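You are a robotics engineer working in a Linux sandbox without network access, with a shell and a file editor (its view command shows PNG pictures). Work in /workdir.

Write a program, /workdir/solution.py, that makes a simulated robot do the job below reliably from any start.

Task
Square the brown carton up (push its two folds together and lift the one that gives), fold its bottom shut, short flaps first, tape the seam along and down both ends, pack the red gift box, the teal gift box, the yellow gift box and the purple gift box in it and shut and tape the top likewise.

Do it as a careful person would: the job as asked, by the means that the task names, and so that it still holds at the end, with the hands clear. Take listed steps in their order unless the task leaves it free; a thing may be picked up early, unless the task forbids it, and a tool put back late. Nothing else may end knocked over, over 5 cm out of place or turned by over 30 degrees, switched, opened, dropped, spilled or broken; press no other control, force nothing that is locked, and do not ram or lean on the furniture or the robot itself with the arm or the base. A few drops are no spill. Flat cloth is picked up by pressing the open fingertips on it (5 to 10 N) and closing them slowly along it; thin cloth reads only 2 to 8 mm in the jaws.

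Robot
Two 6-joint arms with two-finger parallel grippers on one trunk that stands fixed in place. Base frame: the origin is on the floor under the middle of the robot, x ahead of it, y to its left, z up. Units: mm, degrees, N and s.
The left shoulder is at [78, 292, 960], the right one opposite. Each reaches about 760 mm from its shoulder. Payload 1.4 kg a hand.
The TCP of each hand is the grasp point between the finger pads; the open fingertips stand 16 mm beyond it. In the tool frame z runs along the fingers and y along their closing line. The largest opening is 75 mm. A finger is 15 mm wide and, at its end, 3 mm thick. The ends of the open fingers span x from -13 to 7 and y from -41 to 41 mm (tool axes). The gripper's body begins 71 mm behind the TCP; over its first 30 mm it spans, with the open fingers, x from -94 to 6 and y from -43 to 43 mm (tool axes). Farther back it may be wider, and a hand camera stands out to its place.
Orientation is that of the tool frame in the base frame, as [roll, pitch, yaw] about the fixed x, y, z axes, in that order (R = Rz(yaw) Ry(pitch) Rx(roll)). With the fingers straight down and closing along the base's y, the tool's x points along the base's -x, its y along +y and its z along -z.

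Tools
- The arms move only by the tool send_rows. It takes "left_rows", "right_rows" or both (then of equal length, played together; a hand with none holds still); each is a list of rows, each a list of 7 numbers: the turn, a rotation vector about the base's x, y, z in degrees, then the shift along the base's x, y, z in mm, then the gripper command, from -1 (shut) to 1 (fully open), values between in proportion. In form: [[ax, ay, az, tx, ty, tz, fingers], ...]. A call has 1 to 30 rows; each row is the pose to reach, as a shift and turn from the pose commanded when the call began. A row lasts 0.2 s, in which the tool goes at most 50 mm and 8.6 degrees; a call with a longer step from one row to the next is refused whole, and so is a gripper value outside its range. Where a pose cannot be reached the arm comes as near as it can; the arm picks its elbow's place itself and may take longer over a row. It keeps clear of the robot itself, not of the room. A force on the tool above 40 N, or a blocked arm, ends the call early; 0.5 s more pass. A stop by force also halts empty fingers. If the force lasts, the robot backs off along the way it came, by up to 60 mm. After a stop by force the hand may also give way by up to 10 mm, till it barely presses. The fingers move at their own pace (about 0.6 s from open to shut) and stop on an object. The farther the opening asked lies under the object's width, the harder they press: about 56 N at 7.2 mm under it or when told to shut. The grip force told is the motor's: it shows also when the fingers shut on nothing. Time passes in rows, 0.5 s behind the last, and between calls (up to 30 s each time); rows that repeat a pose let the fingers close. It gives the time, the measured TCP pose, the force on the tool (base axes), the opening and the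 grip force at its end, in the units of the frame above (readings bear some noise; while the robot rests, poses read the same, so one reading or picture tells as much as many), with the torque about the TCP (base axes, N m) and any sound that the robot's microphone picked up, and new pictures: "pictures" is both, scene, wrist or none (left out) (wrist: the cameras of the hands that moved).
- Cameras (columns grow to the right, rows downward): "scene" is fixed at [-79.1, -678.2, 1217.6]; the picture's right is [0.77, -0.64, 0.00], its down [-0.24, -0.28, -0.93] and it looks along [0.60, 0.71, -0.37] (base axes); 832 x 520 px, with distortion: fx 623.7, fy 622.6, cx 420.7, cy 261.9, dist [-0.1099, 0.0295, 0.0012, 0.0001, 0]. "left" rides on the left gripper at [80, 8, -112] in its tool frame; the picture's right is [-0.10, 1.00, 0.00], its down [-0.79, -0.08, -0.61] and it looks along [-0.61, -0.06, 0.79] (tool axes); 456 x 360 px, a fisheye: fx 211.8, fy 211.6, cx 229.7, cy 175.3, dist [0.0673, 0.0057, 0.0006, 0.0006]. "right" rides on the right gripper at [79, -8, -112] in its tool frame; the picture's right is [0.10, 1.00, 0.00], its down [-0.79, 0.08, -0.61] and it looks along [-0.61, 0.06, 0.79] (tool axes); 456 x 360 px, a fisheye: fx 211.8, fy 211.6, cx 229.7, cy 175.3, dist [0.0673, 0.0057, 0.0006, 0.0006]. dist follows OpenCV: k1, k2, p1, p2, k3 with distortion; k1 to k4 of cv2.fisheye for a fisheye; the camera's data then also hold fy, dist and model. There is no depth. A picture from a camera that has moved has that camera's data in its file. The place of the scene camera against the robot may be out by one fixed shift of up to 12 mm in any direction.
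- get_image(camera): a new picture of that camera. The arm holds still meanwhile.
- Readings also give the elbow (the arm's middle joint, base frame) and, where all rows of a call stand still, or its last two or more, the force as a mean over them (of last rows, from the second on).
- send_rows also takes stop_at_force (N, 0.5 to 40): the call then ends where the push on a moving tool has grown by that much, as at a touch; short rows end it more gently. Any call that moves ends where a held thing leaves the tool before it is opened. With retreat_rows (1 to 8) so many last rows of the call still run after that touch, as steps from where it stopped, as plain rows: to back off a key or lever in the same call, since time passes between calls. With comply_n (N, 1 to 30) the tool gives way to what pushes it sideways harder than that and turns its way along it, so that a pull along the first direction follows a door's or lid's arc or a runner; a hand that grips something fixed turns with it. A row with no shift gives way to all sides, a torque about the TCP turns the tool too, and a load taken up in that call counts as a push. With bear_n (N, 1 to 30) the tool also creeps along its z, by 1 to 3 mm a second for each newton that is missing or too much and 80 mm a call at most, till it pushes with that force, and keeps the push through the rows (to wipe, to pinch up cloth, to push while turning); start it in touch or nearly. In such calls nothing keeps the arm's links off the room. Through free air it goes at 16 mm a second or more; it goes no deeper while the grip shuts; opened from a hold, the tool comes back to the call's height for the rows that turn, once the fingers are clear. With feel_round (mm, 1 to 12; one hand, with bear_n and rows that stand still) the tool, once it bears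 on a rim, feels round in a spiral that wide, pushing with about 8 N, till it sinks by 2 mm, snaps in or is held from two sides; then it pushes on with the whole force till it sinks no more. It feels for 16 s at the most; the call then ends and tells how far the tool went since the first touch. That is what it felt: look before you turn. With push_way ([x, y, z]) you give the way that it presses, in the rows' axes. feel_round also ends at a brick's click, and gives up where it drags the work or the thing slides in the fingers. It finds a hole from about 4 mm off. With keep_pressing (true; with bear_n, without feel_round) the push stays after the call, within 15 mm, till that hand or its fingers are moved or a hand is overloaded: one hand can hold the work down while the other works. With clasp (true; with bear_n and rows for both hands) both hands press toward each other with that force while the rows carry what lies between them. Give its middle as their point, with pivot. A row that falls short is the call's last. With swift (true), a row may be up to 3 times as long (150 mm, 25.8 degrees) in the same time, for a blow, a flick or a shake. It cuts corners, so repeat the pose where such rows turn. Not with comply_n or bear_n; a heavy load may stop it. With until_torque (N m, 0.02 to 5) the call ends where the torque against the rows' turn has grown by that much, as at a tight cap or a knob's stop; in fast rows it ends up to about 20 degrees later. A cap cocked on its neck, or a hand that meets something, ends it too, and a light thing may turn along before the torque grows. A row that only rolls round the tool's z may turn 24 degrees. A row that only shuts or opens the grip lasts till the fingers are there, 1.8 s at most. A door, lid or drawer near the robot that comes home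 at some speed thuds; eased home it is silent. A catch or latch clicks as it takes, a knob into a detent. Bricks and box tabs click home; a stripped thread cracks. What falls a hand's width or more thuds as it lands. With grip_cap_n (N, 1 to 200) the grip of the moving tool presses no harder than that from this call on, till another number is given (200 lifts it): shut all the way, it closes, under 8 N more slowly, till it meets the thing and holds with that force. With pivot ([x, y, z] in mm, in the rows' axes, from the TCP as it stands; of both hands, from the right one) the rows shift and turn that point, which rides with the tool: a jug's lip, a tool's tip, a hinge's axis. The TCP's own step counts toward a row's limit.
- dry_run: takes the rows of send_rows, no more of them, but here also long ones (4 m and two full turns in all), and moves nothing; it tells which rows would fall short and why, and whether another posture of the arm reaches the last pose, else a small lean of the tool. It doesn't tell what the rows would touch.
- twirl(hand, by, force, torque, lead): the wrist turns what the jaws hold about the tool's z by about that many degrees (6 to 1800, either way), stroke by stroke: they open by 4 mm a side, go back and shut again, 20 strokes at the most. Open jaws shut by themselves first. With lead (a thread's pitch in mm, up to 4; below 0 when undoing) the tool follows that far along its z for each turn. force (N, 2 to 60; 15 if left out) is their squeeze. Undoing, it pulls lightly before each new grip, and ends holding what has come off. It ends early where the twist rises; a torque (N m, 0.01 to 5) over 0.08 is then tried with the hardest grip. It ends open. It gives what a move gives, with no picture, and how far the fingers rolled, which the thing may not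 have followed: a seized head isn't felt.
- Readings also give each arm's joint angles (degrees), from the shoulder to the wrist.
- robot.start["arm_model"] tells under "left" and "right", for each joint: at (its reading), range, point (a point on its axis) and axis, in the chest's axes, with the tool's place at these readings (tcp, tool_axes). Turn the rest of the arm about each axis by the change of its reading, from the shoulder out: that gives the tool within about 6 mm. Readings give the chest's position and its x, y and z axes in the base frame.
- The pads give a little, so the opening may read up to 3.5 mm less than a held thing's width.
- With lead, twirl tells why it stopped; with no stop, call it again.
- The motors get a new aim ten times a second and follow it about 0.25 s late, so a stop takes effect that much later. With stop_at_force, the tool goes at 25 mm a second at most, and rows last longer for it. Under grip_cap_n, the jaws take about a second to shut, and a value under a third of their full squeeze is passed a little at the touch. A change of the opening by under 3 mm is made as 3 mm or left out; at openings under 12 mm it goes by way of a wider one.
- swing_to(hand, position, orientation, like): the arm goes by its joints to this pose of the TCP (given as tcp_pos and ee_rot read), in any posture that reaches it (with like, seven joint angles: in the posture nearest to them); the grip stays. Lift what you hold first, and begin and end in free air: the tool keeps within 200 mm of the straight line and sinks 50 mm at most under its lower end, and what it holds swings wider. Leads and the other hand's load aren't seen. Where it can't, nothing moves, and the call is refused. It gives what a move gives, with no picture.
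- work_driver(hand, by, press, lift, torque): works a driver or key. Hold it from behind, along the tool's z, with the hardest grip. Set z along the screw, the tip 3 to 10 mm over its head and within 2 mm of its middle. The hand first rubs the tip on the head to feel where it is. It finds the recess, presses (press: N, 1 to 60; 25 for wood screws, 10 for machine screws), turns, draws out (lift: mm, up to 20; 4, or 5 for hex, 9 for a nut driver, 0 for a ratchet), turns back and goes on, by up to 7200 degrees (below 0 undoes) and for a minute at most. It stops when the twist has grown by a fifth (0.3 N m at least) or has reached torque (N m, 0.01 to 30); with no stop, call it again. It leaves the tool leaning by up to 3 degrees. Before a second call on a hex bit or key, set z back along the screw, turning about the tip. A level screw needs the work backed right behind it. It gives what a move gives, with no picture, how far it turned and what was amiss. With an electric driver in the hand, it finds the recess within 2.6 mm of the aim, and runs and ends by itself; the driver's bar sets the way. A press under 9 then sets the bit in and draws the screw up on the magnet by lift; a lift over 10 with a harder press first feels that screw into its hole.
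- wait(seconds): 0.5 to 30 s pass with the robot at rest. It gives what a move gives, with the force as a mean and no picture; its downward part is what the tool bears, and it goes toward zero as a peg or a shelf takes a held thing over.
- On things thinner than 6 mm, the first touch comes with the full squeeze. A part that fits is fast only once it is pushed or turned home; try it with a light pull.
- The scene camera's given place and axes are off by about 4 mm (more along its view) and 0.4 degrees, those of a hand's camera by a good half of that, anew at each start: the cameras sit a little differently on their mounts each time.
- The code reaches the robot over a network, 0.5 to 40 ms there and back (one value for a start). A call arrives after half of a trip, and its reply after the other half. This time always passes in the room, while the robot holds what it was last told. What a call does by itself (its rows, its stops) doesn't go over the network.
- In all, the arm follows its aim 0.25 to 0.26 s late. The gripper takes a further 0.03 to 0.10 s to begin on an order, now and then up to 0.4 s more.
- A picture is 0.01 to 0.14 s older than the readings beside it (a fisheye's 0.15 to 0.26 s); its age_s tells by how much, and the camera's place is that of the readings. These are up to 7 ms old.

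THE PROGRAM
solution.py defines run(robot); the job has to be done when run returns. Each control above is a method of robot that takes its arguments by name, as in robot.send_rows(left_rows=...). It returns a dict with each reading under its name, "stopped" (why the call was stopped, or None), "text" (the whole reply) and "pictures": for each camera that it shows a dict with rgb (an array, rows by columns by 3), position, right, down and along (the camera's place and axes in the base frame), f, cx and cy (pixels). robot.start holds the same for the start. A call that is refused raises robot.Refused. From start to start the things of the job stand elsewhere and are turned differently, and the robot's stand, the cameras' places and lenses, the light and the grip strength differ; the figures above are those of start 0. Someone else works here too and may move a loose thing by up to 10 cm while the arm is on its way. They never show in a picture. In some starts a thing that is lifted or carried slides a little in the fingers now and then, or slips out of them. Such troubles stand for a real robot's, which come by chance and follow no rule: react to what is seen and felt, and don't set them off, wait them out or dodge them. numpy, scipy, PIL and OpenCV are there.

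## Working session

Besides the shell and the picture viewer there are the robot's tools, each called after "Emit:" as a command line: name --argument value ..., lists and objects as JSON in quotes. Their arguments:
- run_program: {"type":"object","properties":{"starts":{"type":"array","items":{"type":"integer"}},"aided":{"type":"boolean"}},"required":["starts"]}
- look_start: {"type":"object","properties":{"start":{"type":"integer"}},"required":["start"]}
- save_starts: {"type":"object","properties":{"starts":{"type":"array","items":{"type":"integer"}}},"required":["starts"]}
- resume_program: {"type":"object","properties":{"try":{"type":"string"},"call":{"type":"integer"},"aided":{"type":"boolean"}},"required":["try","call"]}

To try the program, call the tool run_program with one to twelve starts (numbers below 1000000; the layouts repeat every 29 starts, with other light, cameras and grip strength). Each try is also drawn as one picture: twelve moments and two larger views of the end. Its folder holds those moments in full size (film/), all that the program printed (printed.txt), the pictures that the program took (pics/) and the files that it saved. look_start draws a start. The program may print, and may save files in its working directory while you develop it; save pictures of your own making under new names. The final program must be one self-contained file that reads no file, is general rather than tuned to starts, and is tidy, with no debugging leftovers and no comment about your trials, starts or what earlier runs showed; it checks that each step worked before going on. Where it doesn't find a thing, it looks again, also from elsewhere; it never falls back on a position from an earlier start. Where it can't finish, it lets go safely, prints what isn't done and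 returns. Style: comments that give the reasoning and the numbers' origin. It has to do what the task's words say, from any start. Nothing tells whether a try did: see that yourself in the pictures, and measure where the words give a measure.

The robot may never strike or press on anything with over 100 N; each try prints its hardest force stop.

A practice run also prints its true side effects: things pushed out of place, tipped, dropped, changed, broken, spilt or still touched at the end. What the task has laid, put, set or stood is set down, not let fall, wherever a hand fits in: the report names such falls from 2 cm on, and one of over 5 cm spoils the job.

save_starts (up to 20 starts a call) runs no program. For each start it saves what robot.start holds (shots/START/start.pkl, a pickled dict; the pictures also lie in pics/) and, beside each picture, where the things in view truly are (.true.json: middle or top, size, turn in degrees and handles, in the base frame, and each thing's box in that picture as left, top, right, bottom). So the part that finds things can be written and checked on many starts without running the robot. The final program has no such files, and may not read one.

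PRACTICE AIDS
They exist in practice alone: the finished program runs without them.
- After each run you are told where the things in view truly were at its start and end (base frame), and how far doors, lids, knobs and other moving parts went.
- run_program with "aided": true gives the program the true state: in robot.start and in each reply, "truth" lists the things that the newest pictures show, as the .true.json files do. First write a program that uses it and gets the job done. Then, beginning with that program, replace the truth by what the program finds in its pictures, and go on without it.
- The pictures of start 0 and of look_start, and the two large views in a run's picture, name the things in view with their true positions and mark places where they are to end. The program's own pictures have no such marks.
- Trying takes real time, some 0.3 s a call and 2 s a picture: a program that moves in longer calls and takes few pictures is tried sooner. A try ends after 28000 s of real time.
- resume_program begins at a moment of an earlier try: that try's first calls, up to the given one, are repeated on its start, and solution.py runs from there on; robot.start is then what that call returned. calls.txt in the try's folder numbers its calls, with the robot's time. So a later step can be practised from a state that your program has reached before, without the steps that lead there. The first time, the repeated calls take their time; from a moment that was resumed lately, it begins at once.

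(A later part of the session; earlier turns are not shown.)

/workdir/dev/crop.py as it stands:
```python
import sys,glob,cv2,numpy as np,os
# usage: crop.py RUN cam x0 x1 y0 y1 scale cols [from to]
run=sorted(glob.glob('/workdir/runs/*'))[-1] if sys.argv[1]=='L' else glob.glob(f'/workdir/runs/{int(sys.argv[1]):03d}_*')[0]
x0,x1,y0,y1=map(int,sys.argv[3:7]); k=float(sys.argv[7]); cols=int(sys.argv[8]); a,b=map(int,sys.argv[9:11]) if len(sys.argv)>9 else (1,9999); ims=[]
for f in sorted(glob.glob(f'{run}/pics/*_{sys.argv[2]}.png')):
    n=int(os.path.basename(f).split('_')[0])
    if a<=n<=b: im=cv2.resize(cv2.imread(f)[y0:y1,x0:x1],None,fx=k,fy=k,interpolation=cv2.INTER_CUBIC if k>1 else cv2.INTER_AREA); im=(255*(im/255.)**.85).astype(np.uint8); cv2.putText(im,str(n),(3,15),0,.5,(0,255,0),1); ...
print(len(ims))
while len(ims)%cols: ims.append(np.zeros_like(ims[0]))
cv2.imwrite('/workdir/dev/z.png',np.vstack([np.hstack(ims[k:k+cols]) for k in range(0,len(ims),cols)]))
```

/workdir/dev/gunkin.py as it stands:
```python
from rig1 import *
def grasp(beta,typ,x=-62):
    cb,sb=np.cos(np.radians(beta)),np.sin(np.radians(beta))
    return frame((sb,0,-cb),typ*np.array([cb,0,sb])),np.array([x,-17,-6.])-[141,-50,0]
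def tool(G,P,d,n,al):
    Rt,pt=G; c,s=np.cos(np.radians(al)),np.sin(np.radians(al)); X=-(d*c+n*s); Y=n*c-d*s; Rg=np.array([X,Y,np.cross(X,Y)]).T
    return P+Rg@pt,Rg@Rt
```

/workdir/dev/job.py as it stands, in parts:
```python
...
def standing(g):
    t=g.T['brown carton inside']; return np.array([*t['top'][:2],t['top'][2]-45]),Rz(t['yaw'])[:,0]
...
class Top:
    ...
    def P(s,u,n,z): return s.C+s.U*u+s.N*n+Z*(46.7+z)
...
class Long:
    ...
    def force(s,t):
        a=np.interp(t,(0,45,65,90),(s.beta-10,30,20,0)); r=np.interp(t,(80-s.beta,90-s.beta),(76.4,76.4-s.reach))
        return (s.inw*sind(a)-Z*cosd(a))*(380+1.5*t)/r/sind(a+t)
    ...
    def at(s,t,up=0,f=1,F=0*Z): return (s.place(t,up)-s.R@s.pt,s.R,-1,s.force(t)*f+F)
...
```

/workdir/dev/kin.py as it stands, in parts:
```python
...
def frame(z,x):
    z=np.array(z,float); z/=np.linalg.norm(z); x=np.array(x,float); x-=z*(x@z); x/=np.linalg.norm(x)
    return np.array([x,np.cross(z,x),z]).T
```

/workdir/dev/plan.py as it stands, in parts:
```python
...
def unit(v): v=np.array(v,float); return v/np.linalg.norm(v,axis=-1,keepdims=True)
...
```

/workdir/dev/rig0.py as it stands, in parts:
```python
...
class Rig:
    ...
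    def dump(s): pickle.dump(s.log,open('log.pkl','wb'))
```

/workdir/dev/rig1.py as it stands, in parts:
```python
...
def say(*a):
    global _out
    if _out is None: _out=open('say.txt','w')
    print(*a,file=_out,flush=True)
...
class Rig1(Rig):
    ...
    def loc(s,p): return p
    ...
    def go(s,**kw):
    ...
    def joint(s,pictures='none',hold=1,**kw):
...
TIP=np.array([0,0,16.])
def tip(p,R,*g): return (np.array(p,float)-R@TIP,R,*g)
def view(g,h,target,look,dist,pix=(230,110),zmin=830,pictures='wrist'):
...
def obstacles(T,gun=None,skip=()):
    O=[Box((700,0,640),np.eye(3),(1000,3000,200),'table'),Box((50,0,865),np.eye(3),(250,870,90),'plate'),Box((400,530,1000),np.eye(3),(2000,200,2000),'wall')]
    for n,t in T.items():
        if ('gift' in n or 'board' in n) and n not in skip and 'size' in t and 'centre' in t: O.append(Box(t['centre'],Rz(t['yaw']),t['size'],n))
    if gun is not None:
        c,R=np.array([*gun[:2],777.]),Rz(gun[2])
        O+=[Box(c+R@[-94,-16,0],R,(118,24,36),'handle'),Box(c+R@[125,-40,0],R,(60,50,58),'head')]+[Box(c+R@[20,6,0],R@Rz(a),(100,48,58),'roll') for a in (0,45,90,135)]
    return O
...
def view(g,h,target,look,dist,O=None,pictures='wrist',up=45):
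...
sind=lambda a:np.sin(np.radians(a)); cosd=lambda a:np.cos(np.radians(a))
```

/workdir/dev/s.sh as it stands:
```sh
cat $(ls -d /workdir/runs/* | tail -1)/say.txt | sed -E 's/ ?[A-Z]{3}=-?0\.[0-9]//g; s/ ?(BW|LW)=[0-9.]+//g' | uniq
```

```bash
cd /workdir; sh dev/s.sh | sed 's/G\[.*RW/RW/' | tail -42; python3 dev/crop.py L scene 370 590 130 330 1.7 4
```

```text
    BBF=90.3 FBF=85.3 LBF=93.2 RBF=90.7 RW=88.0 [ 429 -155  866]y-82.0t90
[ 505. -144.  866.] [ 0.14 -0.99  0.  ]
154 326.4 r(113,0,-43) F(-2,4,5) o22  ['heard: rip']
      err r (-2,13,2) 1.8
    BBF=90.3 FBF=84.8 RW=88.0 [ 433 -144  866]y-79.0t90
      F [-2.34 -1.94  1.33]
156 328.1 r(113,0,-29) F(-3,3,4) o22  
      err r (-2,13,1) 2.1
    BBF=90.3 FBF=84.8 RW=88.0 [ 433 -144  866]y-79.0t90
      F [-2.   -2.11  2.28]
158 329.7 r(113,0,-14) F(-1,3,6) o22  
      err r (-1,13,1) 2.2
    BBF=90.3 FBF=84.8 RW=88.0 [ 433 -144  866]y-79.0t90
      F [-1.13 -2.96  2.44]
160 331.2 r(114,-1,2) F(-1,2,5) o22  
      err r (-2,12,2) 2.1
    BBF=90.3 FBF=84.7 RW=88.0 [ 433 -144  866]y-79.0t90
      F [-0.41 -2.05  1.67]
162 333.1 r(124,3,20) F(0,0,5) o22  
      err r (3,-2,4) 1.0
    BBF=90.3 FBF=84.7 RW=88.0 [ 433 -144  866]y-79.0t90
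      F [ 1.38 -0.82  0.36]
164 334.7 r(122,-3,17) F(3,1,6) o22  
      err r (-1,-14,-3) 2.3
    BBF=90.3 FBF=84.7 RW=88.0 [ 433 -144  866]y-79.0t90
      F [ 1.14 -0.49  0.18]
166 337.7 r(117,-39,-20) F(-3,0,3) o22  
      err r (-37,-19,-38) 8.5
    BBF=90.3 FBF=84.7 RW=88.0 [ 433 -144  866]y-79.0t90
      F [ 0.14  1.45 -2.29]
168 339.9 r(115,-32,-16) F(-1,4,4) o22  
      err r (-27,-39,-34) 9.1
    BBF=90.3 FBF=84.7 RW=87.9 [ 433 -144  866]y-79.0t90
      F [-1.88  1.29 -1.28]
170 342.4 r(82,-22,-9) F(-1,5,5) o22  
      err r (-18,-30,-27) 7.0
    BBF=90.3 BTF=1.3 FBF=83.3 RW=87.4 [ 431 -110  866]y-81.0t90
      F [-2.69  0.51  0.27]
    BBF=90.3 FBF=83.3 RW=87.4 [ 431 -110  866]y-81.0t90 [ 792 -147  873]y-74.0t0
173 346.1 l(-57,-14,40) F(0,-1,2) o53  
    BBF=53.2 BTF=1.5 FBF=52.7 RW=87.4 [433 -83 878]y-83.0t90
      F [-0.38  0.24  0.59]
11
```

View /workdir/dev/z.png

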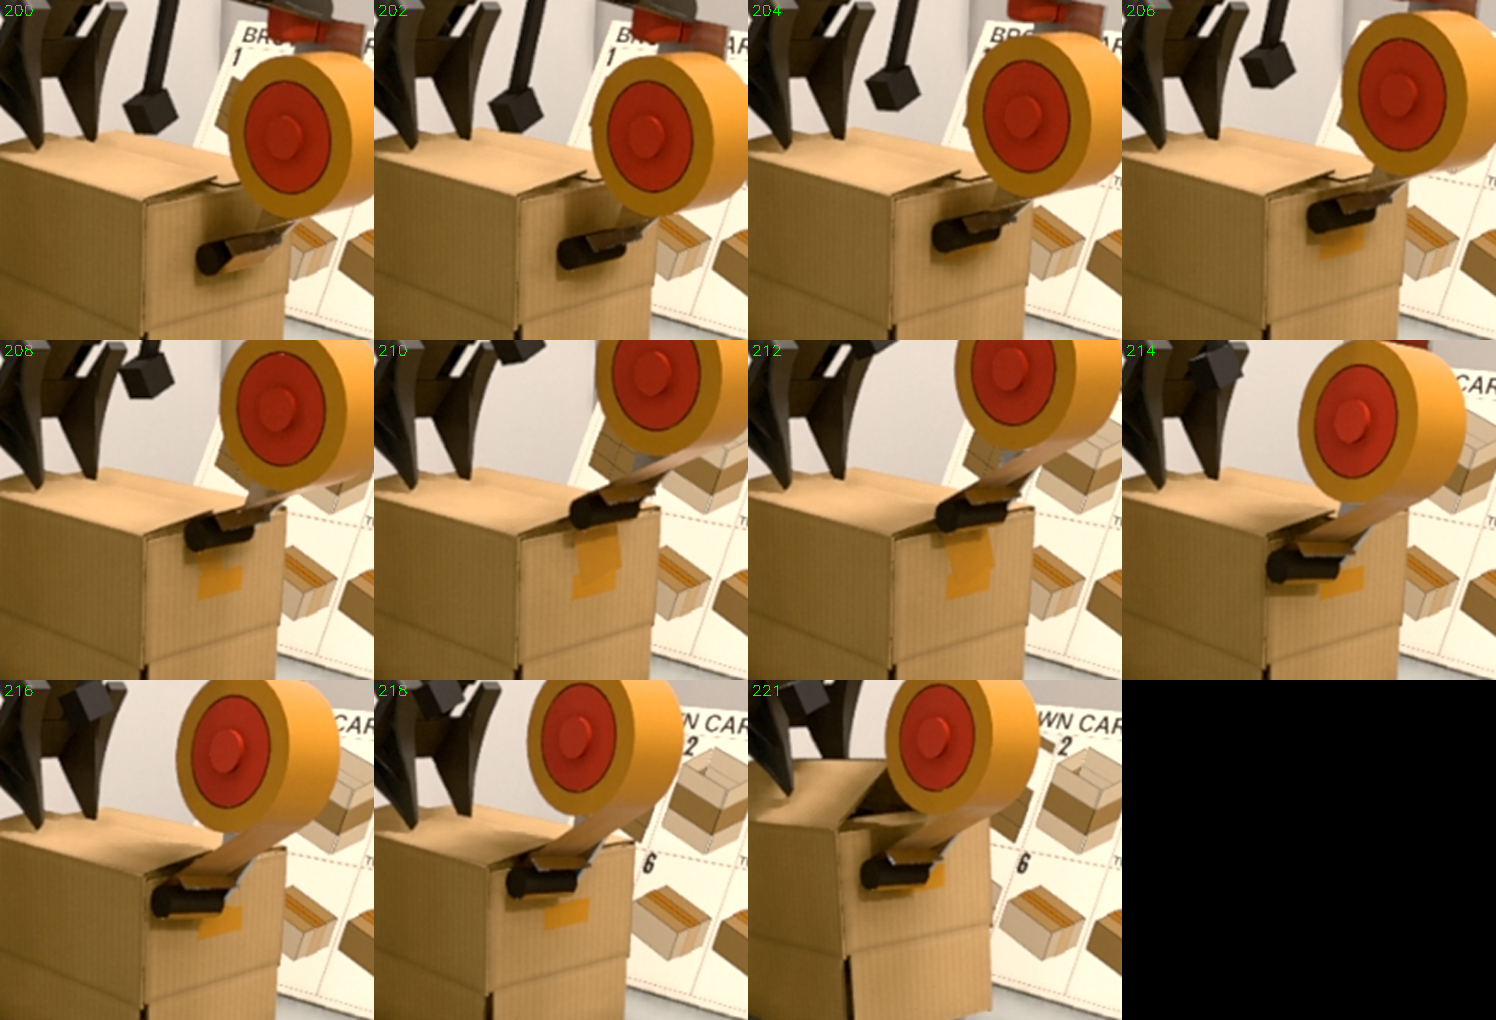

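```bash
cd /workdir; cat > solution.py <<'E'
import sys; sys.path.insert(0,'/workdir/dev')
from job import *
def run(robot):
    g=Rig1(robot,20); g.n0=152; g.look('scene'); g.gun=True; g.easy=False
    C,U=(np.array([503.,-146,866]),Rz(-82)[:,0]) if robot.start['clock']==0 else standing(g); say(C,U)
    b=Top(g,C,U); g.point=dict(left=TIP,right=GB[0].T@-GB[1]); Rl=frame(U*cosd(40)-Z*sind(40),-U)
    gun=lambda u,z,ph,F=0*Z:(*tool(GB,b.P(u,0,z),-U,Z,90-ph),-1,F+4.5*Z)
    def look(): g.look('scene'); say('      F',b.M@g.force('right')-4.3*Z,b.M@g.force('left'))
    left=lambda f:tip(b.P(-54,-14,7),Rl,.4,-11*Z+f*U); now=lambda:g.loc(g.at('right'))
    def step(*a,f=0,gain=.5,**k): g.go(left=left(f),right=gun(*a),step=5,**k); look()
    step(127,-45,-3,-6*U,f=4); u=now()[0]
    for z in (-30,-15,0): step(u,z,-3,-6*U+1.5*Z,f=4)
    step(u,22,0,-1*U+2*Z,f=0); step(u-26,24,3,-1*U); step(u-26,18,3,-1*U-6*Z); step(u-50,18,3,-2*U-6*Z,f=1); step(u-75,18,3,-2*U-6*Z,f=1)
    g.look('left')
    g.go(left=[tip(b.P(-56,-12,12),Rl,.4),tip(b.P(-80,-12,40),Rl,.4)],step=8); look()
    g.dump()
E
OMP_NUM_THREADS=1 python3 dev/fake.py | cut -c1-200 | grep -v '^ *$' | tail -3
```

```text
      F [ 0.  -0.  -4.3] [ 0.  0. -0.]
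174 0.0 l(-80,-12,40) F(0,1,0) o52  
      F [ 0.  -0.  -4.3] [-0.  0. -0.]
```

Emit:
resume_program --try "048_start20" --call 152 --aided true

```text
start 20: the program crashed; ended at 325 s after 1 calls; force stops 0; side effects: carton back bottom is still touched; carton front bottom is still touched; tape gun is still touched; picture: runs/050_start20/film.png
truly, at the start (base frame, mm): red gift box middle [485.0, 70.0, 786.0], turned 89.0 degrees; brown carton inside top [358.0, -156.0, 818.0], turned -84.0 degrees; teal gift box middle [492.0, 170.0, 786.0], turned 82.0 degrees; yellow gift box middle [385.0, 77.0, 786.0], turned 84.0 degrees; purple gift box middle [393.0, 177.0, 786.0], turned 91.0 degrees; brown carton left bottom flap middle [314.0, -126.0, 748.0], turned to 0.0 degrees (shut 90.0, open 0.0); brown carton front bottom flap middle [314.0, -161.0, 742.0], turned to 0.0 degrees (shut 90.0, open 0.0); brown carton left wall middle [399.0, -117.0, 748.0], turned to 2.0 degrees (shut 90.0, open 0.0); brown carton back bottom flap middle [331.0, -310.0, 751.0], turned to 0.0 degrees (shut 90.0, open 0.0); brown carton back wall middle [419.0, -301.0, 751.0], turned to 178.0 degrees (shut 90.0, open 0.0); brown carton right bottom flap middle [338.0, -345.0, 744.0], turned to -0.0 degrees (shut 90.0, open 0.0); brown carton left top flap middle [483.0, -107.0, 748.0], turned to 0.0 degrees (shut 90.0, open 0.0); brown carton front top flap middle [491.0, -142.0, 742.0], turned to 0.0 degrees (shut 90.0, open 0.0); brown carton right wall middle [423.0, -336.0, 744.0], turned to 2.0 degrees (shut 90.0, open 0.0); gift board middle [439.0, 123.0, 744.0], turned 86.0 degrees; brown carton back top flap middle [507.0, -291.0, 751.0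], turned to 0.0 degrees (shut 90.0, open 0.0)
truly, at the end (base frame, mm): brown carton middle [429.0, -155.0, 866.0], turned -82.0 degrees; red gift box middle [484.0, 79.0, 786.0], turned 95.0 degrees; teal gift box middle [492.0, 170.0, 786.0], turned 82.0 degrees; yellow gift box middle [385.0, 77.0, 786.0], turned 84.0 degrees; purple gift box middle [393.0, 177.0, 786.0], turned 91.0 degrees; brown carton left bottom flap middle [494.0, -74.0, 911.0], turned to 93.2 degrees (shut 90.0, open 0.0); brown carton front bottom flap middle [467.0, -150.0, 920.0], turned to 85.3 degrees (shut 90.0, open 0.0); red tape gun middle [530.0, -329.0, 1007.0], turned 113.0 degrees; brown carton left wall middle [490.0, -36.0, 866.0], turned to 88.0 degrees (shut 90.0, open 0.0); brown carton back bottom flap middle [544.0, -143.0, 917.0], turned to 90.3 degrees (shut 90.0, open 0.0); brown carton back wall middle [582.0, -138.0, 866.0], turned to 92.0 degrees (shut 90.0, open 0.0); brown carton right bottom flap middle [518.0, -219.0, 913.0], turned to 90.7 degrees (shut 90.0, open 0.0); brown carton left top flap middle [490.0, -36.0, 781.0], turned to 0.0 degrees (shut 90.0, open 0.0); brown carton front top flap middle [429.0, -155.0, 778.0], turned to 0.0 degrees (shut 90.0, open 0.0); brown carton right wall middle [522.0, -257.0, 866.0], turned to 88.0 degrees (shut 90.0, open 0.0); brown carton right top flap middle [522.0, -257.0, 782.0], turned to -0.0 degrees (shut 90.0, open 0.0)
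truly, parts that move: brown carton left bottom flap turns from 90 (shut) to 0 (open) degrees: 0 at the start, 0 to 93.2 on the way, 93.2 at the end; brown carton front bottom flap turns from 90 (shut) to 0 (open) degrees: 0 at the start, 0 to 85.3 on the way, 85.3 at the end; brown carton left wall turns from 90 (shut) to 0 (open) degrees: 2 at the start, 2 to 88 on the way, 88 at the end; brown carton back bottom flap turns from 90 (shut) to 0 (open) degrees: 0 at the start, 0 to 90.3 on the way, 90.3 at the end; brown carton back wall turns from 90 (shut) to 0 (open) degrees: 178 at the start, 92 to 178 on the way, 92 at the end; brown carton right bottom flap turns from 90 (shut) to 0 (open) degrees: -0 at the start, -0 to 90.7 on the way, 90.7 at the end; brown carton left top flap turns from 90 (shut) to 0 (open) degrees: 0 at the start, 0 to 0 on the way, 0 at the end; brown carton front top flap turns from 90 (shut) to 0 (open) degrees: 0 at the start, 0 to 0 on the way, 0 at the end
Traceback (most recent call last):
  File "solution.py", line 5, in run
    C,U=(np.array([503.,-146,866]),Rz(-82)[:,0]) if robot.start['clock']==0 else standing(g); say(C,U)
                                                                                 ~~~~~~~~^^^
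  File "/workdir/dev/job.py", line 52, in standing
    t=g.T['brown carton inside']; return np.array([*t['top'][:2],t['top'][2]-45]),Rz(t['yaw'])[:,0]
      ~~~^^^^^^^^^^^^^^^^^^^^^^^
KeyError: 'brown carton inside'
```

```bash
cd /workdir; sh dev/s.sh | sed 's/G\[.*RW/RW/' | tail -42; python3 dev/crop.py L scene 370 590 130 330 1.7 4
```

```text
state restored
    BBF=90.3 FBF=85.3 LBF=93.2 RBF=90.7 RW=88.0 [ 429 -155  866]y-82.0t90
1
```

View /workdir/dev/z.png

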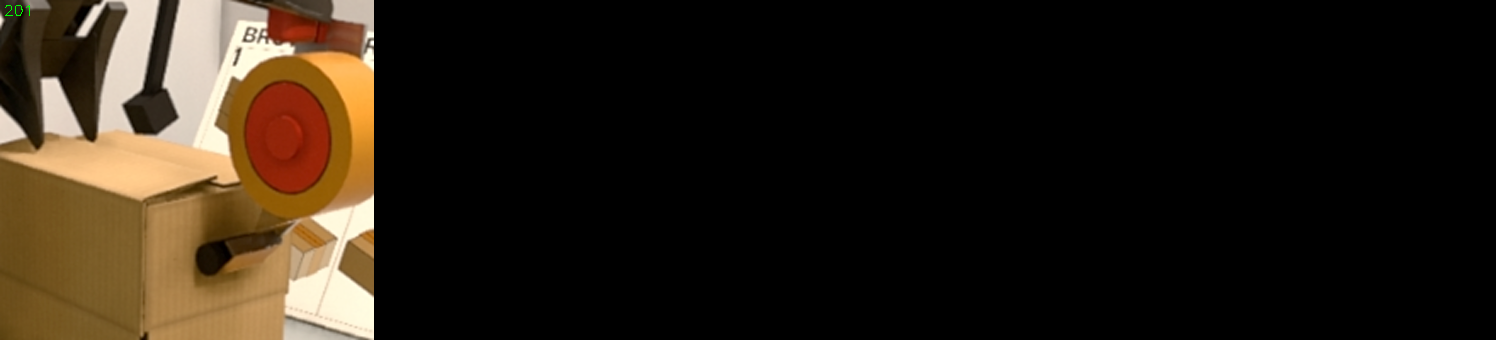

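```bash
cd /workdir; cat >> dev/job.py <<'E'
def standing(g):
    a,b=[np.array(g.T[f'brown carton {s} wall']['centre']) for s in ('left','right')]; return (a+b)/2,unit((b-a)*[1,1,0])
E
```

```text
(no output)
```

Emit:
resume_program --try "048_start20" --call 152 --aided true

```text
start 20: the program ran to its end; ended at 349 s after 22 calls; force stops 0; side effects: tape gun is still touched; picture: runs/051_start20/film.png
truly, at the start (base frame, mm): red gift box middle [485.0, 70.0, 786.0], turned 89.0 degrees; brown carton inside top [358.0, -156.0, 818.0], turned -84.0 degrees; teal gift box middle [492.0, 170.0, 786.0], turned 82.0 degrees; yellow gift box middle [385.0, 77.0, 786.0], turned 84.0 degrees; purple gift box middle [393.0, 177.0, 786.0], turned 91.0 degrees; brown carton left bottom flap middle [314.0, -126.0, 748.0], turned to 0.0 degrees (shut 90.0, open 0.0); brown carton front bottom flap middle [314.0, -161.0, 742.0], turned to 0.0 degrees (shut 90.0, open 0.0); brown carton left wall middle [399.0, -117.0, 748.0], turned to 2.0 degrees (shut 90.0, open 0.0); brown carton back bottom flap middle [331.0, -310.0, 751.0], turned to 0.0 degrees (shut 90.0, open 0.0); brown carton back wall middle [419.0, -301.0, 751.0], turned to 178.0 degrees (shut 90.0, open 0.0); brown carton right bottom flap middle [338.0, -345.0, 744.0], turned to -0.0 degrees (shut 90.0, open 0.0); brown carton left top flap middle [483.0, -107.0, 748.0], turned to 0.0 degrees (shut 90.0, open 0.0); brown carton front top flap middle [491.0, -142.0, 742.0], turned to 0.0 degrees (shut 90.0, open 0.0); brown carton right wall middle [423.0, -336.0, 744.0], turned to 2.0 degrees (shut 90.0, open 0.0); gift board middle [439.0, 123.0, 744.0], turned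 86.0 degrees; brown carton back top flap middle [507.0, -291.0, 751.0], turned to 0.0 degrees (shut 90.0, open 0.0)
truly, at the end (base frame, mm): brown carton middle [426.0, -67.0, 873.0], turned -88.0 degrees; brown carton inside top [502.0, -61.0, 917.0], turned -88.0 degrees; teal gift box middle [491.0, 180.0, 786.0], turned 85.0 degrees; yellow gift box middle [389.0, 83.0, 786.0], turned 87.0 degrees; purple gift box middle [391.0, 183.0, 786.0], turned 94.0 degrees; brown carton front bottom flap middle [456.0, -61.0, 946.0], turned to 53.1 degrees (shut 90.0, open 0.0); red tape gun middle [497.0, -230.0, 1030.0], turned -150.0 degrees; brown carton left bottom flap middle [499.0, 9.0, 913.0], turned to 93.2 degrees (shut 90.0, open 0.0); brown carton back bottom flap middle [549.0, -65.0, 946.0], turned to 53.2 degrees (shut 90.0, open 0.0); brown carton right bottom flap middle [507.0, -138.0, 924.0], turned to 90.7 degrees (shut 90.0, open 0.0); brown carton left wall middle [499.0, 44.0, 866.0], turned to 87.4 degrees (shut 90.0, open 0.0); brown carton back wall middle [579.0, -68.0, 873.0], turned to 92.6 degrees (shut 90.0, open 0.0); brown carton right wall middle [506.0, -179.0, 880.0], turned to 87.4 degrees (shut 90.0, open 0.0); brown carton front top flap middle [426.0, -72.0, 784.0], turned to -0.0 degrees (shut 90.0, open 0.0); brown carton back top flap middle [579.0, -74.0, 784.0], turned to 0.9 degrees (shut 90.0, open 0.0); brown carton right top flap middle [506.0, -184.0, 795.0], turned to -0.0 degrees (shut 90.0, open 0.0)
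truly, parts that move: brown carton left bottom flap turns from 90 (shut) to 0 (open) degrees: 0 at the start, 0 to 93.2 on the way, 93.2 at the end; brown carton front bottom flap turns from 90 (shut) to 0 (open) degrees: 0 at the start, 0 to 90.3 on the way, 53.1 at the end; brown carton left wall turns from 90 (shut) to 0 (open) degrees: 2 at the start, 2 to 92.4 on the way, 87.4 at the end; brown carton back bottom flap turns from 90 (shut) to 0 (open) degrees: 0 at the start, 0 to 90.3 on the way, 53.2 at the end; brown carton back wall turns from 90 (shut) to 0 (open) degrees: 178 at the start, 87.6 to 178 on the way, 92.6 at the end; brown carton right bottom flap turns from 90 (shut) to 0 (open) degrees: -0 at the start, -0 to 90.7 on the way, 90.7 at the end; brown carton left top flap turns from 90 (shut) to 0 (open) degrees: 0 at the start, 0 to 1.6 on the way, 1.6 at the end; brown carton front top flap turns from 90 (shut) to 0 (open) degrees: 0 at the start, 0 to 0.4 on the way, -0 at the end
```

```bash
cd /workdir; sh dev/s.sh | sed 's/G\[.*RW/RW/' | tail -42; python3 dev/crop.py L scene 370 590 130 330 1.7 4
```

```text
state restored
    BBF=90.3 FBF=85.3 LBF=93.2 RBF=90.7 RW=88.0 [ 429 -155  866]y-82.0t90
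[ 506.  -146.5  866. ] [ 0.14 -0.99  0.  ]
154 326.6 l(-52,-31,9) F(-1,1,-12) o53 r(112,-3,-43) F(0,4,4) o22  ['heard: rip']
    BBF=88.5 FBF=86.3 RW=92.4 [ 428 -149  866]y-81.0t90
      F [-3.62 -0.55 -0.15] [  2.5    1.06 -12.79]
156 329.0 l(-52,-31,9) F(-2,1,-10) o53 r(91,3,-21) F(1,4,6) o22  ['heard: rip']
    BBF=88.5 FBF=86.4 RW=92.4 [ 425 -130  866]y-81.0t90
      F [-2.46 -0.93  0.62] [  2.34   1.04 -12.68]
158 330.5 l(-52,-31,9) F(-2,1,-11) o53 r(91,5,-7) F(-1,5,6) o22  ['heard: rip']
    BBF=88.5 FBF=86.4 RW=92.4 [ 425 -130  866]y-81.0t90
      F [-2.32 -1.63  1.06] [  2.34   1.04 -12.68]
160 332.0 l(-52,-31,8) F(-1,-1,-10) o53 r(51,1,20) F(-1,0,4) o22  
    BBF=89.1 FBF=88.7 RW=90.6 [ 424 -124  866]y-80.0t90
      F [ 1.47 -2.    0.82] [  2.33   0.92 -12.55]
162 334.8 l(-62,-29,7) F(0,-1,-12) o53 r(101,13,38) F(0,0,4) o22  
    BBF=90.1 FBF=89.7 RW=90.6 [ 424 -124  866]y-80.0t90
      F [ 1.59 -1.58  0.95] [  1.1    1.42 -13.82]
164 337.1 l(-62,-29,7) F(0,0,-12) o53 r(78,6,29) F(-1,0,4) o22  
    BBF=90.1 FBF=89.8 RW=90.6 [ 424 -124  866]y-80.0t90
      F [ 1.35 -0.81 -0.05] [  1.1    1.42 -13.82]
166 340.6 l(-63,-29,6) F(0,-1,-12) o53 r(91,-40,-23) F(0,2,3) o22  
    BBF=90.3 FBF=90.3 RW=90.6 [ 424 -124  866]y-80.0t90
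      F [-0.48  0.89 -2.16] [  1.26   1.43 -13.93]
168 342.8 l(-60,-31,7) F(-3,2,-12) o53 r(83,-40,-24) F(0,4,3) o22  
    BBF=90.3 FBF=90.2 RW=87.7 [ 423 -116  866]y-80.0t90
      F [-2.66  0.91 -2.17] [  1.86   1.36 -13.76]
170 344.7 l(-60,-30,7) F(0,1,-12) o53 r(76,-43,-26) F(0,6,4) o22  
    BBF=90.3 FBF=90.3 RW=87.4 [ 421 -110  866]y-80.0t90
      F [-3.58  0.78 -1.84] [  1.74   1.29 -13.75]
    BBF=90.3 FBF=90.3 RW=87.4 [ 421 -110  866]y-80.0t90
173 348.7 l(-89,-29,28) F(2,0,1) o53  ['heard: snap']
    BBF=53.2 FBF=53.1 RW=87.4 [426 -67 873]y-88.0t90
      F [-0.54  0.82 -1.62] [ 0.5   1.38 -0.75]
11
```

View /workdir/dev/z.png

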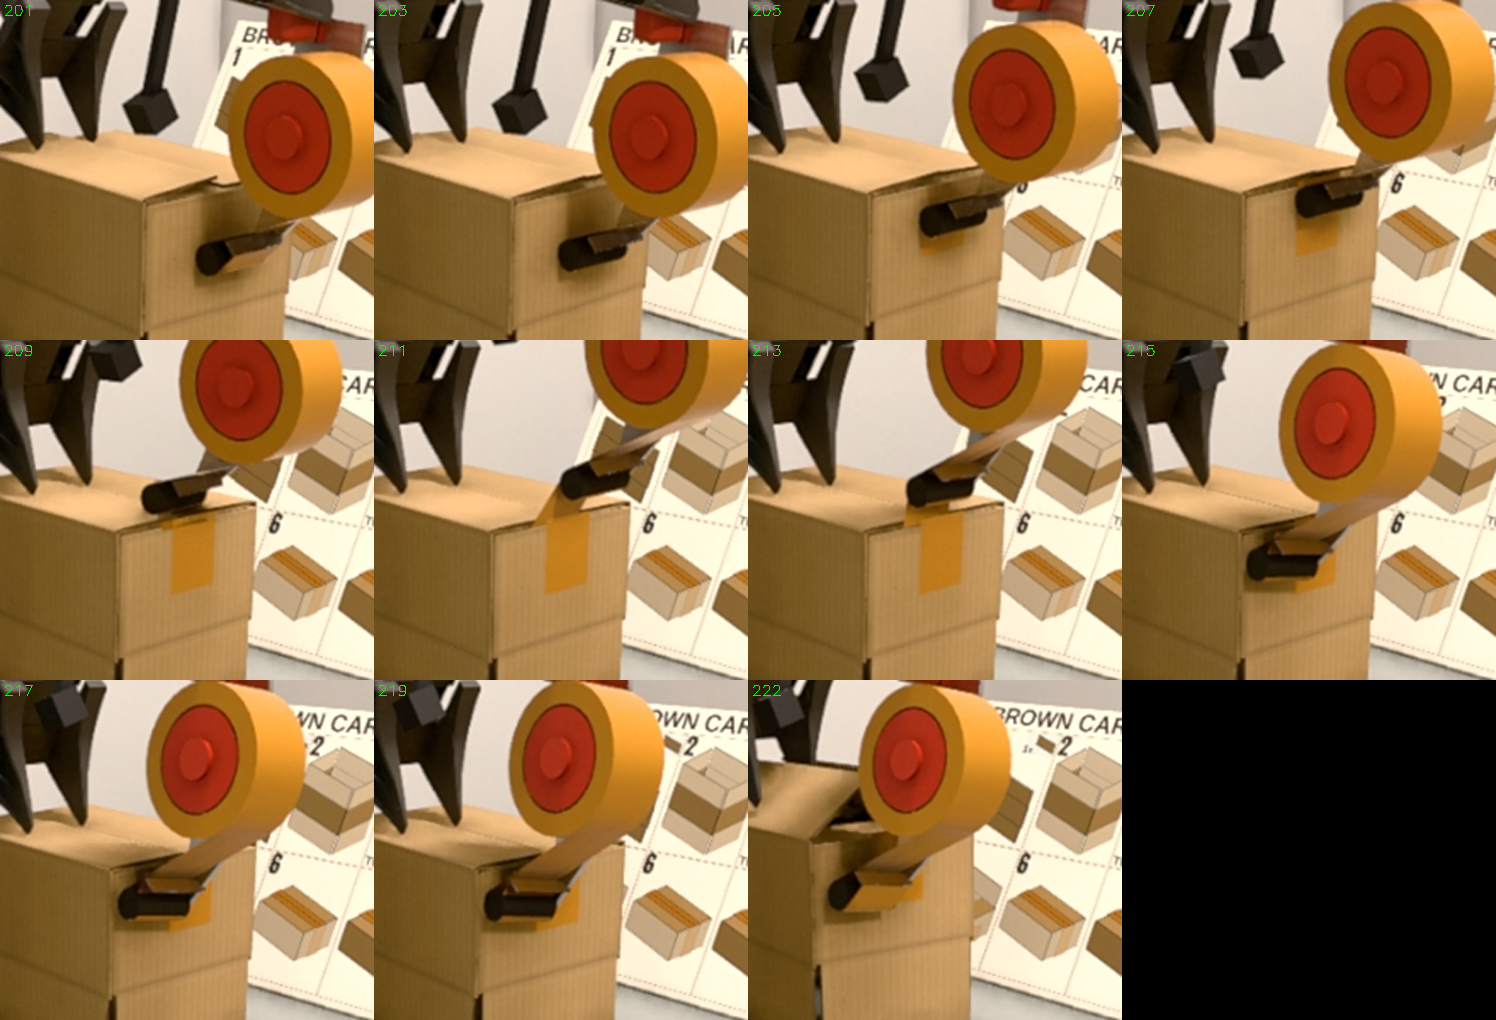

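```bash
cd /workdir
cat >> dev/job.py <<'E'
class Hy:
    "hybrid: Cartesian offset learnt across the normal"
    def __init__(s,g): s.g=g; s.off={h:np.zeros(3) for h in SIDE}
    def go(s,gain=.7,step=6,**kw):
        g=s.g; r=g.go(**{h:[(w[0]+s.off[h],*w[1:]) for w in W] for h,(W,n) in kw.items()},step=step)
        for h,(W,n) in kw.items(): e=W[-1][0]+W[-1][1]@g.point[h]-g.at(h); s.off[h]=s.off[h]+gain*(e-n*(e@n))
        return r
E
cat > solution.py <<'E'
import sys; sys.path.insert(0,'/workdir/dev')
from job import *
def run(robot):
    g=Rig1(robot,20); g.n0=160; g.look('scene'); g.gun=True; g.easy=False
    C,U=(np.array([503.,-116,866]),Rz(-80)[:,0]) if robot.start['clock']==0 else standing(g); say(C,U)
    b=Top(g,C,U); g.point=dict(left=TIP,right=GB[0].T@-GB[1]); Rl=frame(U*cosd(40)-Z*sind(40),-U); H=Hy(g)
    gun=lambda u,z,ph,F=0*Z:(*tool(GB,b.P(u,0,z),-U,Z,90-ph),-1,F+4.5*Z)
    def look(): g.look('scene'); say('      F',b.M@g.force('right')-4.3*Z)
    def step(*a,n=Z,**k): H.go(right=([gun(*a)],n),**k); look()
    step(80,18,0,-1*U-3*Z); step(70,18,0,-1*U-7*Z); step(50,18,0,-1*U-7*Z)
    pl=g.at('left'); g.go(left=[tip(pl+5*Z,Rl,.4),tip(pl+40*Z-20*U,Rl,.4)],step=10); look(); g.easy=True; g.joint(left=([330,300,1080],frame((.5,-.2,-1),(-1,0,0)))); g.easy=False
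    for u,ph in ((20,12),(-20,26),(-60,40),(-95,52)): step(u,18,ph,-1*U-7*Z)
    g.dump()
E
OMP_NUM_THREADS=1 python3 dev/fake.py | cut -c1-200 | grep -v '^ *$' | tail -3
```

```text
      F [ 0.   0.  -4.3]
178 0.0 r(-99,7,0) F(-1,1,0) o0  
      F [ 0.   0.  -4.3]
```

Emit:
resume_program --try "051_start20" --call 160 --aided true

```text
start 20: the program ran to its end; ended at 359 s after 18 calls; force stops 0; side effects: tape gun is still touched; picture: runs/052_start20/film.png
truly, at the start (base frame, mm): red gift box middle [485.0, 70.0, 786.0], turned 89.0 degrees; brown carton inside top [358.0, -156.0, 818.0], turned -84.0 degrees; teal gift box middle [492.0, 170.0, 786.0], turned 82.0 degrees; yellow gift box middle [385.0, 77.0, 786.0], turned 84.0 degrees; purple gift box middle [393.0, 177.0, 786.0], turned 91.0 degrees; brown carton left bottom flap middle [314.0, -126.0, 748.0], turned to 0.0 degrees (shut 90.0, open 0.0); brown carton front bottom flap middle [314.0, -161.0, 742.0], turned to 0.0 degrees (shut 90.0, open 0.0); brown carton left wall middle [399.0, -117.0, 748.0], turned to 2.0 degrees (shut 90.0, open 0.0); brown carton back bottom flap middle [331.0, -310.0, 751.0], turned to 0.0 degrees (shut 90.0, open 0.0); brown carton back wall middle [419.0, -301.0, 751.0], turned to 178.0 degrees (shut 90.0, open 0.0); brown carton right bottom flap middle [338.0, -345.0, 744.0], turned to -0.0 degrees (shut 90.0, open 0.0); brown carton left top flap middle [483.0, -107.0, 748.0], turned to 0.0 degrees (shut 90.0, open 0.0); brown carton front top flap middle [491.0, -142.0, 742.0], turned to 0.0 degrees (shut 90.0, open 0.0); brown carton right wall middle [423.0, -336.0, 744.0], turned to 2.0 degrees (shut 90.0, open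 0.0); gift board middle [439.0, 123.0, 744.0], turned 86.0 degrees; brown carton back top flap middle [507.0, -291.0, 751.0], turned to 0.0 degrees (shut 90.0, open 0.0)
truly, at the end (base frame, mm): brown carton middle [424.0, -124.0, 866.0], turned -80.0 degrees; red gift box middle [484.0, 79.0, 786.0], turned 95.0 degrees; brown carton inside top [499.0, -110.0, 911.0], turned -80.0 degrees; teal gift box middle [492.0, 170.0, 786.0], turned 82.0 degrees; yellow gift box middle [385.0, 77.0, 786.0], turned 84.0 degrees; purple gift box middle [393.0, 177.0, 786.0], turned 91.0 degrees; red tape gun middle [464.0, 73.0, 1053.0], turned -80.0 degrees; brown carton left bottom flap middle [487.0, -37.0, 911.0], turned to 93.2 degrees (shut 90.0, open 0.0); brown carton left wall middle [479.0, 1.0, 866.0], turned to 90.6 degrees (shut 90.0, open 0.0); brown carton back bottom flap middle [537.0, -101.0, 917.0], turned to 90.4 degrees (shut 90.0, open 0.0); brown carton front bottom flap middle [461.0, -117.0, 917.0], turned to 90.2 degrees (shut 90.0, open 0.0); brown carton left top flap middle [479.0, 1.0, 782.0], turned to 0.0 degrees (shut 90.0, open 0.0); brown carton back wall middle [575.0, -95.0, 866.0], turned to 89.4 degrees (shut 90.0, open 0.0); gift board middle [439.0, 123.0, 744.0], turned 86.0 degrees; brown carton right bottom flap middle [512.0, -182.0, 913.0], turned to 90.7 degrees (shut 90.0, open 0.0); brown carton front top flap middle [424.0, -124.0, 778.0], turned to 0.4 degrees (shut 90.0, open 0.0)
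truly, parts that move: brown carton left bottom flap turns from 90 (shut) to 0 (open) degrees: 0 at the start, 0 to 93.2 on the way, 93.2 at the end; brown carton front bottom flap turns from 90 (shut) to 0 (open) degrees: 0 at the start, 0 to 90.3 on the way, 90.2 at the end; brown carton left wall turns from 90 (shut) to 0 (open) degrees: 2 at the start, 2 to 92.4 on the way, 90.6 at the end; brown carton back bottom flap turns from 90 (shut) to 0 (open) degrees: 0 at the start, 0 to 90.4 on the way, 90.4 at the end; brown carton back wall turns from 90 (shut) to 0 (open) degrees: 178 at the start, 87.6 to 178 on the way, 89.4 at the end; brown carton right bottom flap turns from 90 (shut) to 0 (open) degrees: -0 at the start, -0 to 90.7 on the way, 90.7 at the end; brown carton left top flap turns from 90 (shut) to 0 (open) degrees: 0 at the start, 0 to 0 on the way, 0 at the end; brown carton front top flap turns from 90 (shut) to 0 (open) degrees: 0 at the start, 0 to 0.4 on the way, 0.4 at the end
```

```bash
cd /workdir; sh dev/s.sh | sed 's/G\[.*RW/RW/' | tail -42; python3 dev/crop.py L scene 270 570 80 330 1.1 5
```

```text
state restored
    BBF=89.1 FBF=88.7 LBF=93.2 RBF=90.7 RW=90.6 [ 424 -124  866]y-80.0t90
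[ 499. -109.  866.] [ 0.18 -0.98  0.  ]
162 334.4 r(71,0,17) F(0,0,2) o22  
    BBF=90.2 FBF=90.3 RW=90.6 [ 424 -124  866]y-80.0t90
      F [ 1.1  -0.7  -2.54]
164 336.5 r(71,-3,16) F(1,1,-2) o22  ['heard: rip']
    BBF=90.4 FBF=90.3 RW=90.6 [ 424 -124  866]y-80.0t90
      F [ 0.27  0.46 -7.07]
166 338.1 r(52,-3,16) F(2,1,-1) o22  ['heard: rip']
    BBF=90.4 FBF=90.3 RW=90.6 [ 424 -124  866]y-80.0t90
      F [-0.13  0.97 -7.45]
168 341.0 l(-50,-48,32) F(-1,1,0) o53  
    BBF=90.4 FBF=90.3 RW=90.6 [ 424 -124  866]y-80.0t90
      F [-0.13  0.97 -7.45]
170 344.9 l(-426,-84,160) F(-1,0,-1) o53  
171 348.2 r(24,1,16) F(1,2,-1) o22  ['heard: rip']
    BBF=90.4 FBF=90.3 RW=90.6 [ 424 -124  866]y-80.0t90
      F [-0.01  1.01 -7.33]
173 352.2 r(-16,-1,18) F(0,1,-1) o22  ['heard: rip, rip, rip']
    BBF=90.4 FBF=90.2 RW=90.6 [ 424 -124  866]y-80.0t90
      F [-0.1   1.04 -6.58]
175 355.9 r(-54,-1,19) F(-1,-1,-2) o22  ['heard: rip, rip']
    BBF=90.4 FBF=90.2 RW=90.6 [ 424 -124  866]y-80.0t90
      F [-1.19 -0.17 -4.91]
177 359.2 r(-94,-1,21) F(1,2,-2) o22  ['heard: rip, rip']
    BBF=90.4 FBF=90.2 RW=90.6 [ 424 -124  866]y-80.0t90
      F [-2.45 -0.93 -3.9 ]
9
```

View /workdir/dev/z.png

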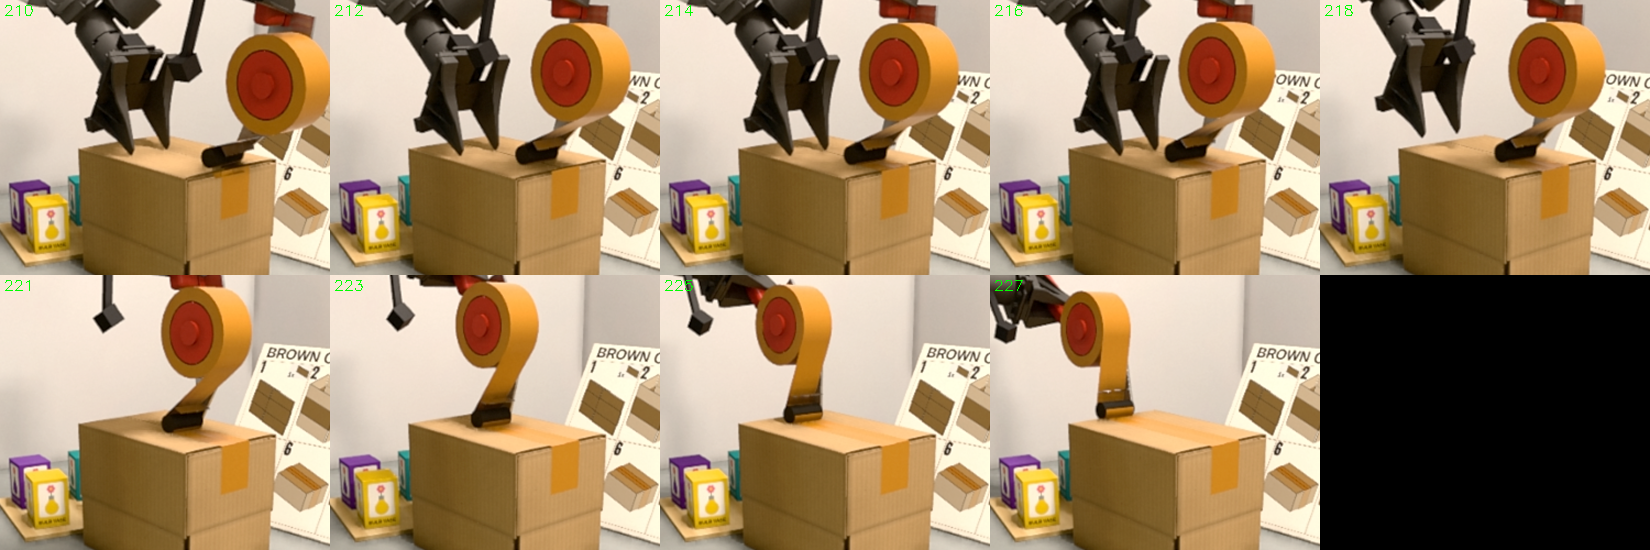

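```bash
cd /workdir
cat > solution.py <<'E'
import sys; sys.path.insert(0,'/workdir/dev')
from job import *
def run(robot):
    g=Rig1(robot,20); g.n0=178; g.look('scene'); g.gun=True; g.easy=False
    C,U=np.array([499.,-109,866]),Rz(-80)[:,0]
    b=Top(g,C,U); g.point=dict(left=TIP,right=GB[0].T@-GB[1]); H=Hy(g)
    gun=lambda u,z,ph,F=0*Z:(*tool(GB,b.P(u,0,z),-U,Z,90-ph),-1,F+4.5*Z)
    def look(): g.look('scene'); say('      F',b.M@g.force('right')-4.3*Z)
    def step(*a,n=Z,**k): H.go(right=([gun(*a)],n),**k); look()
    step(-104,18,55,-6*Z); step(-108,20,55,-1*Z)
    for u,z in ((-135,18),(-150,-5),(-140,-40),(-132,-52)): step(u,z,56,n=0*Z)
    step(-124,-52,56,n=U); step(-124,-52,56,2*U,n=U)
    for ph in (46,38,30,22): step(-130,-52,ph,n=U)
    g.go(right=[gun(-170,-50,40),gun(-170,90,40)],step=10); g.joint(right=gun(150,80,0)); g.look('scene')
    view(g,'left',b.P(-113,0,-30),U*.8+b.N*.2-Z*.5,220,obstacles(g.T)+[Box(C,b.B,(227,110,157))])
    g.dump()
E
OMP_NUM_THREADS=1 python3 dev/fake.py | cut -c1-200 | grep -v '^ *$' | tail -3
```

```text
      F [ 0.   0.  -4.3]
203 0.0 r(-151,8,-49) F(-1,1,0) o0  
      F [-0.  -0.  -4.3]Traceback (most recent call last):
  File "/workdir/dev/fake.py", line 20, in <module>
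    sp=importlib.util.spec_from_file_location('sol','/workdir/solution.py'); m=importlib.util.module_from_spec(sp); sp.loader.exec_module(m); os.chdir('/tmp'); m.run(F())
                                                                                                                                                                ~~~~~^^^^^
  File "/workdir/solution.py", line 14, in run
    g.go(right=[gun(-170,-50,40),gun(-170,90,40)],step=10); g.joint(right=gun(150,80,0)); g.look('scene')
    ~~~~^^^^^^^^^^^^^^^^^^^^^^^^^^^^^^^^^^^^^^^^^^^^^^^^^^
  File "/workdir/dev/rig1.py", line 51, in go
    kw[h]=[(*s.to_read(h,w[0],w[1],*w[3:]),*w[2:3]) for w in v]
             ~~~~~~~~~^^^^^^^^^^^^^^^^^^^^
  File "/workdir/dev/rig1.py", line 44, in to_read
    if m<1: raise Exception(f'unreachable {h} {np.array(p)} {q} {m}')
            ^^^^^^^^^^^^^^^^^^^^^^^^^^^^^^^^^^^^^^^^^^^^^^^^^^^^^^^^^
Exception: unreachable right [ 458.79  153.57 1167.93] [ 63.86  55.74  11.76  36.38 150.79 -22.07] -5.20846052839795
```

Emit:
resume_program --try "052_start20" --call 178 --aided true

```text
start 20: the program crashed; ended at 366 s after 8 calls; force stops 0; side effects: tape gun is still touched; picture: runs/053_start20/film.png
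truly, at the start (base frame, mm): red gift box middle [485.0, 70.0, 786.0], turned 89.0 degrees; brown carton inside top [358.0, -156.0, 818.0], turned -84.0 degrees; teal gift box middle [492.0, 170.0, 786.0], turned 82.0 degrees; yellow gift box middle [385.0, 77.0, 786.0], turned 84.0 degrees; purple gift box middle [393.0, 177.0, 786.0], turned 91.0 degrees; brown carton left bottom flap middle [314.0, -126.0, 748.0], turned to 0.0 degrees (shut 90.0, open 0.0); brown carton front bottom flap middle [314.0, -161.0, 742.0], turned to 0.0 degrees (shut 90.0, open 0.0); brown carton left wall middle [399.0, -117.0, 748.0], turned to 2.0 degrees (shut 90.0, open 0.0); brown carton back bottom flap middle [331.0, -310.0, 751.0], turned to 0.0 degrees (shut 90.0, open 0.0); brown carton back wall middle [419.0, -301.0, 751.0], turned to 178.0 degrees (shut 90.0, open 0.0); brown carton right bottom flap middle [338.0, -345.0, 744.0], turned to -0.0 degrees (shut 90.0, open 0.0); brown carton left top flap middle [483.0, -107.0, 748.0], turned to 0.0 degrees (shut 90.0, open 0.0); brown carton front top flap middle [491.0, -142.0, 742.0], turned to 0.0 degrees (shut 90.0, open 0.0); brown carton right wall middle [423.0, -336.0, 744.0], turned to 2.0 degrees (shut 90.0, open 0.0); gift board middle [439.0, 123.0, 744.0], turned 86.0 degrees; brown carton back top flap middle [507.0, -291.0, 751.0], turned to 0.0 degrees (shut 90.0, open 0.0)
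truly, at the end (base frame, mm): brown carton middle [424.0, -124.0, 866.0], turned -80.0 degrees; red gift box middle [484.0, 79.0, 786.0], turned 95.0 degrees; brown carton inside top [499.0, -110.0, 911.0], turned -80.0 degrees; teal gift box middle [492.0, 170.0, 786.0], turned 82.0 degrees; yellow gift box middle [385.0, 77.0, 786.0], turned 84.0 degrees; purple gift box middle [393.0, 177.0, 786.0], turned 91.0 degrees; red tape gun middle [459.0, 132.0, 1046.0], turned -80.0 degrees; brown carton left wall middle [479.0, 1.0, 866.0], turned to 90.6 degrees (shut 90.0, open 0.0); brown carton left bottom flap middle [487.0, -37.0, 911.0], turned to 93.2 degrees (shut 90.0, open 0.0); gift board middle [439.0, 123.0, 744.0], turned 86.0 degrees; brown carton back bottom flap middle [537.0, -101.0, 917.0], turned to 90.4 degrees (shut 90.0, open 0.0); brown carton left top flap middle [479.0, 1.0, 782.0], turned to 0.0 degrees (shut 90.0, open 0.0); brown carton front bottom flap middle [461.0, -117.0, 917.0], turned to 90.2 degrees (shut 90.0, open 0.0); brown carton back wall middle [575.0, -95.0, 866.0], turned to 89.4 degrees (shut 90.0, open 0.0); brown carton right bottom flap middle [512.0, -182.0, 913.0], turned to 90.7 degrees (shut 90.0, open 0.0); red tea towel middle [692.0, 336.0, 757.0], its own corners [[698.0, 243.0, 748.0], [521.0, 302.0, 749.0], [887.0, 346.0, 741.0], [688.0, 245.0, 741.0]], 37% lying open
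truly, parts that move: brown carton left bottom flap turns from 90 (shut) to 0 (open) degrees: 0 at the start, 0 to 93.2 on the way, 93.2 at the end; brown carton front bottom flap turns from 90 (shut) to 0 (open) degrees: 0 at the start, 0 to 90.3 on the way, 90.2 at the end; brown carton left wall turns from 90 (shut) to 0 (open) degrees: 2 at the start, 2 to 90.6 on the way, 90.6 at the end; brown carton back bottom flap turns from 90 (shut) to 0 (open) degrees: 0 at the start, 0 to 90.4 on the way, 90.4 at the end; brown carton back wall turns from 90 (shut) to 0 (open) degrees: 178 at the start, 89.4 to 178 on the way, 89.4 at the end; brown carton right bottom flap turns from 90 (shut) to 0 (open) degrees: -0 at the start, -0 to 90.7 on the way, 90.7 at the end; brown carton left top flap turns from 90 (shut) to 0 (open) degrees: 0 at the start, 0 to 0 on the way, 0 at the end; brown carton front top flap turns from 90 (shut) to 0 (open) degrees: 0 at the start, 0 to 0.4 on the way, 0.4 at the end
Traceback (most recent call last):
  File "solution.py", line 11, in run
    for u,z in ((-135,18),(-150,-5),(-140,-40),(-132,-52)): step(u,z,56,n=0*Z)
                                                            ~~~~^^^^^^^^^^^^^^
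  File "solution.py", line 9, in step
    def step(*a,n=Z,**k): H.go(right=([gun(*a)],n),**k); look()
                          ~~~~^^^^^^^^^^^^^^^^^^^^^^^^^
  File "/workdir/dev/job.py", line 172, in go
    g=s.g; r=g.go(**{h:[(w[0]+s.off[h],*w[1:]) for w in W] for h,(W,n) in kw.items()},step=step)
             ~~~~^^^^^^^^^^^^^^^^^^^^^^^^^^^^^^^^^^^^^^^^^^^^^^^^^^^^^^^^^^^^^^^^^^^^^^^^^^^^^^^
  File "/workdir/dev/rig1.py", line 52, in go
    r=s.move(**kw)
  File "/workdir/dev/rig0.py", line 32, in move
    if 'out of reach' in k: s.dump(); raise Exception(k+r[k])
                                      ^^^^^^^^^^^^^^^^^^^^^^^
Exception: right hand out of reach, approached as far as the arm canrow 6 (row 6: the arm would meet the other arm; short by 7.0 mm and 0.0 degrees)
```

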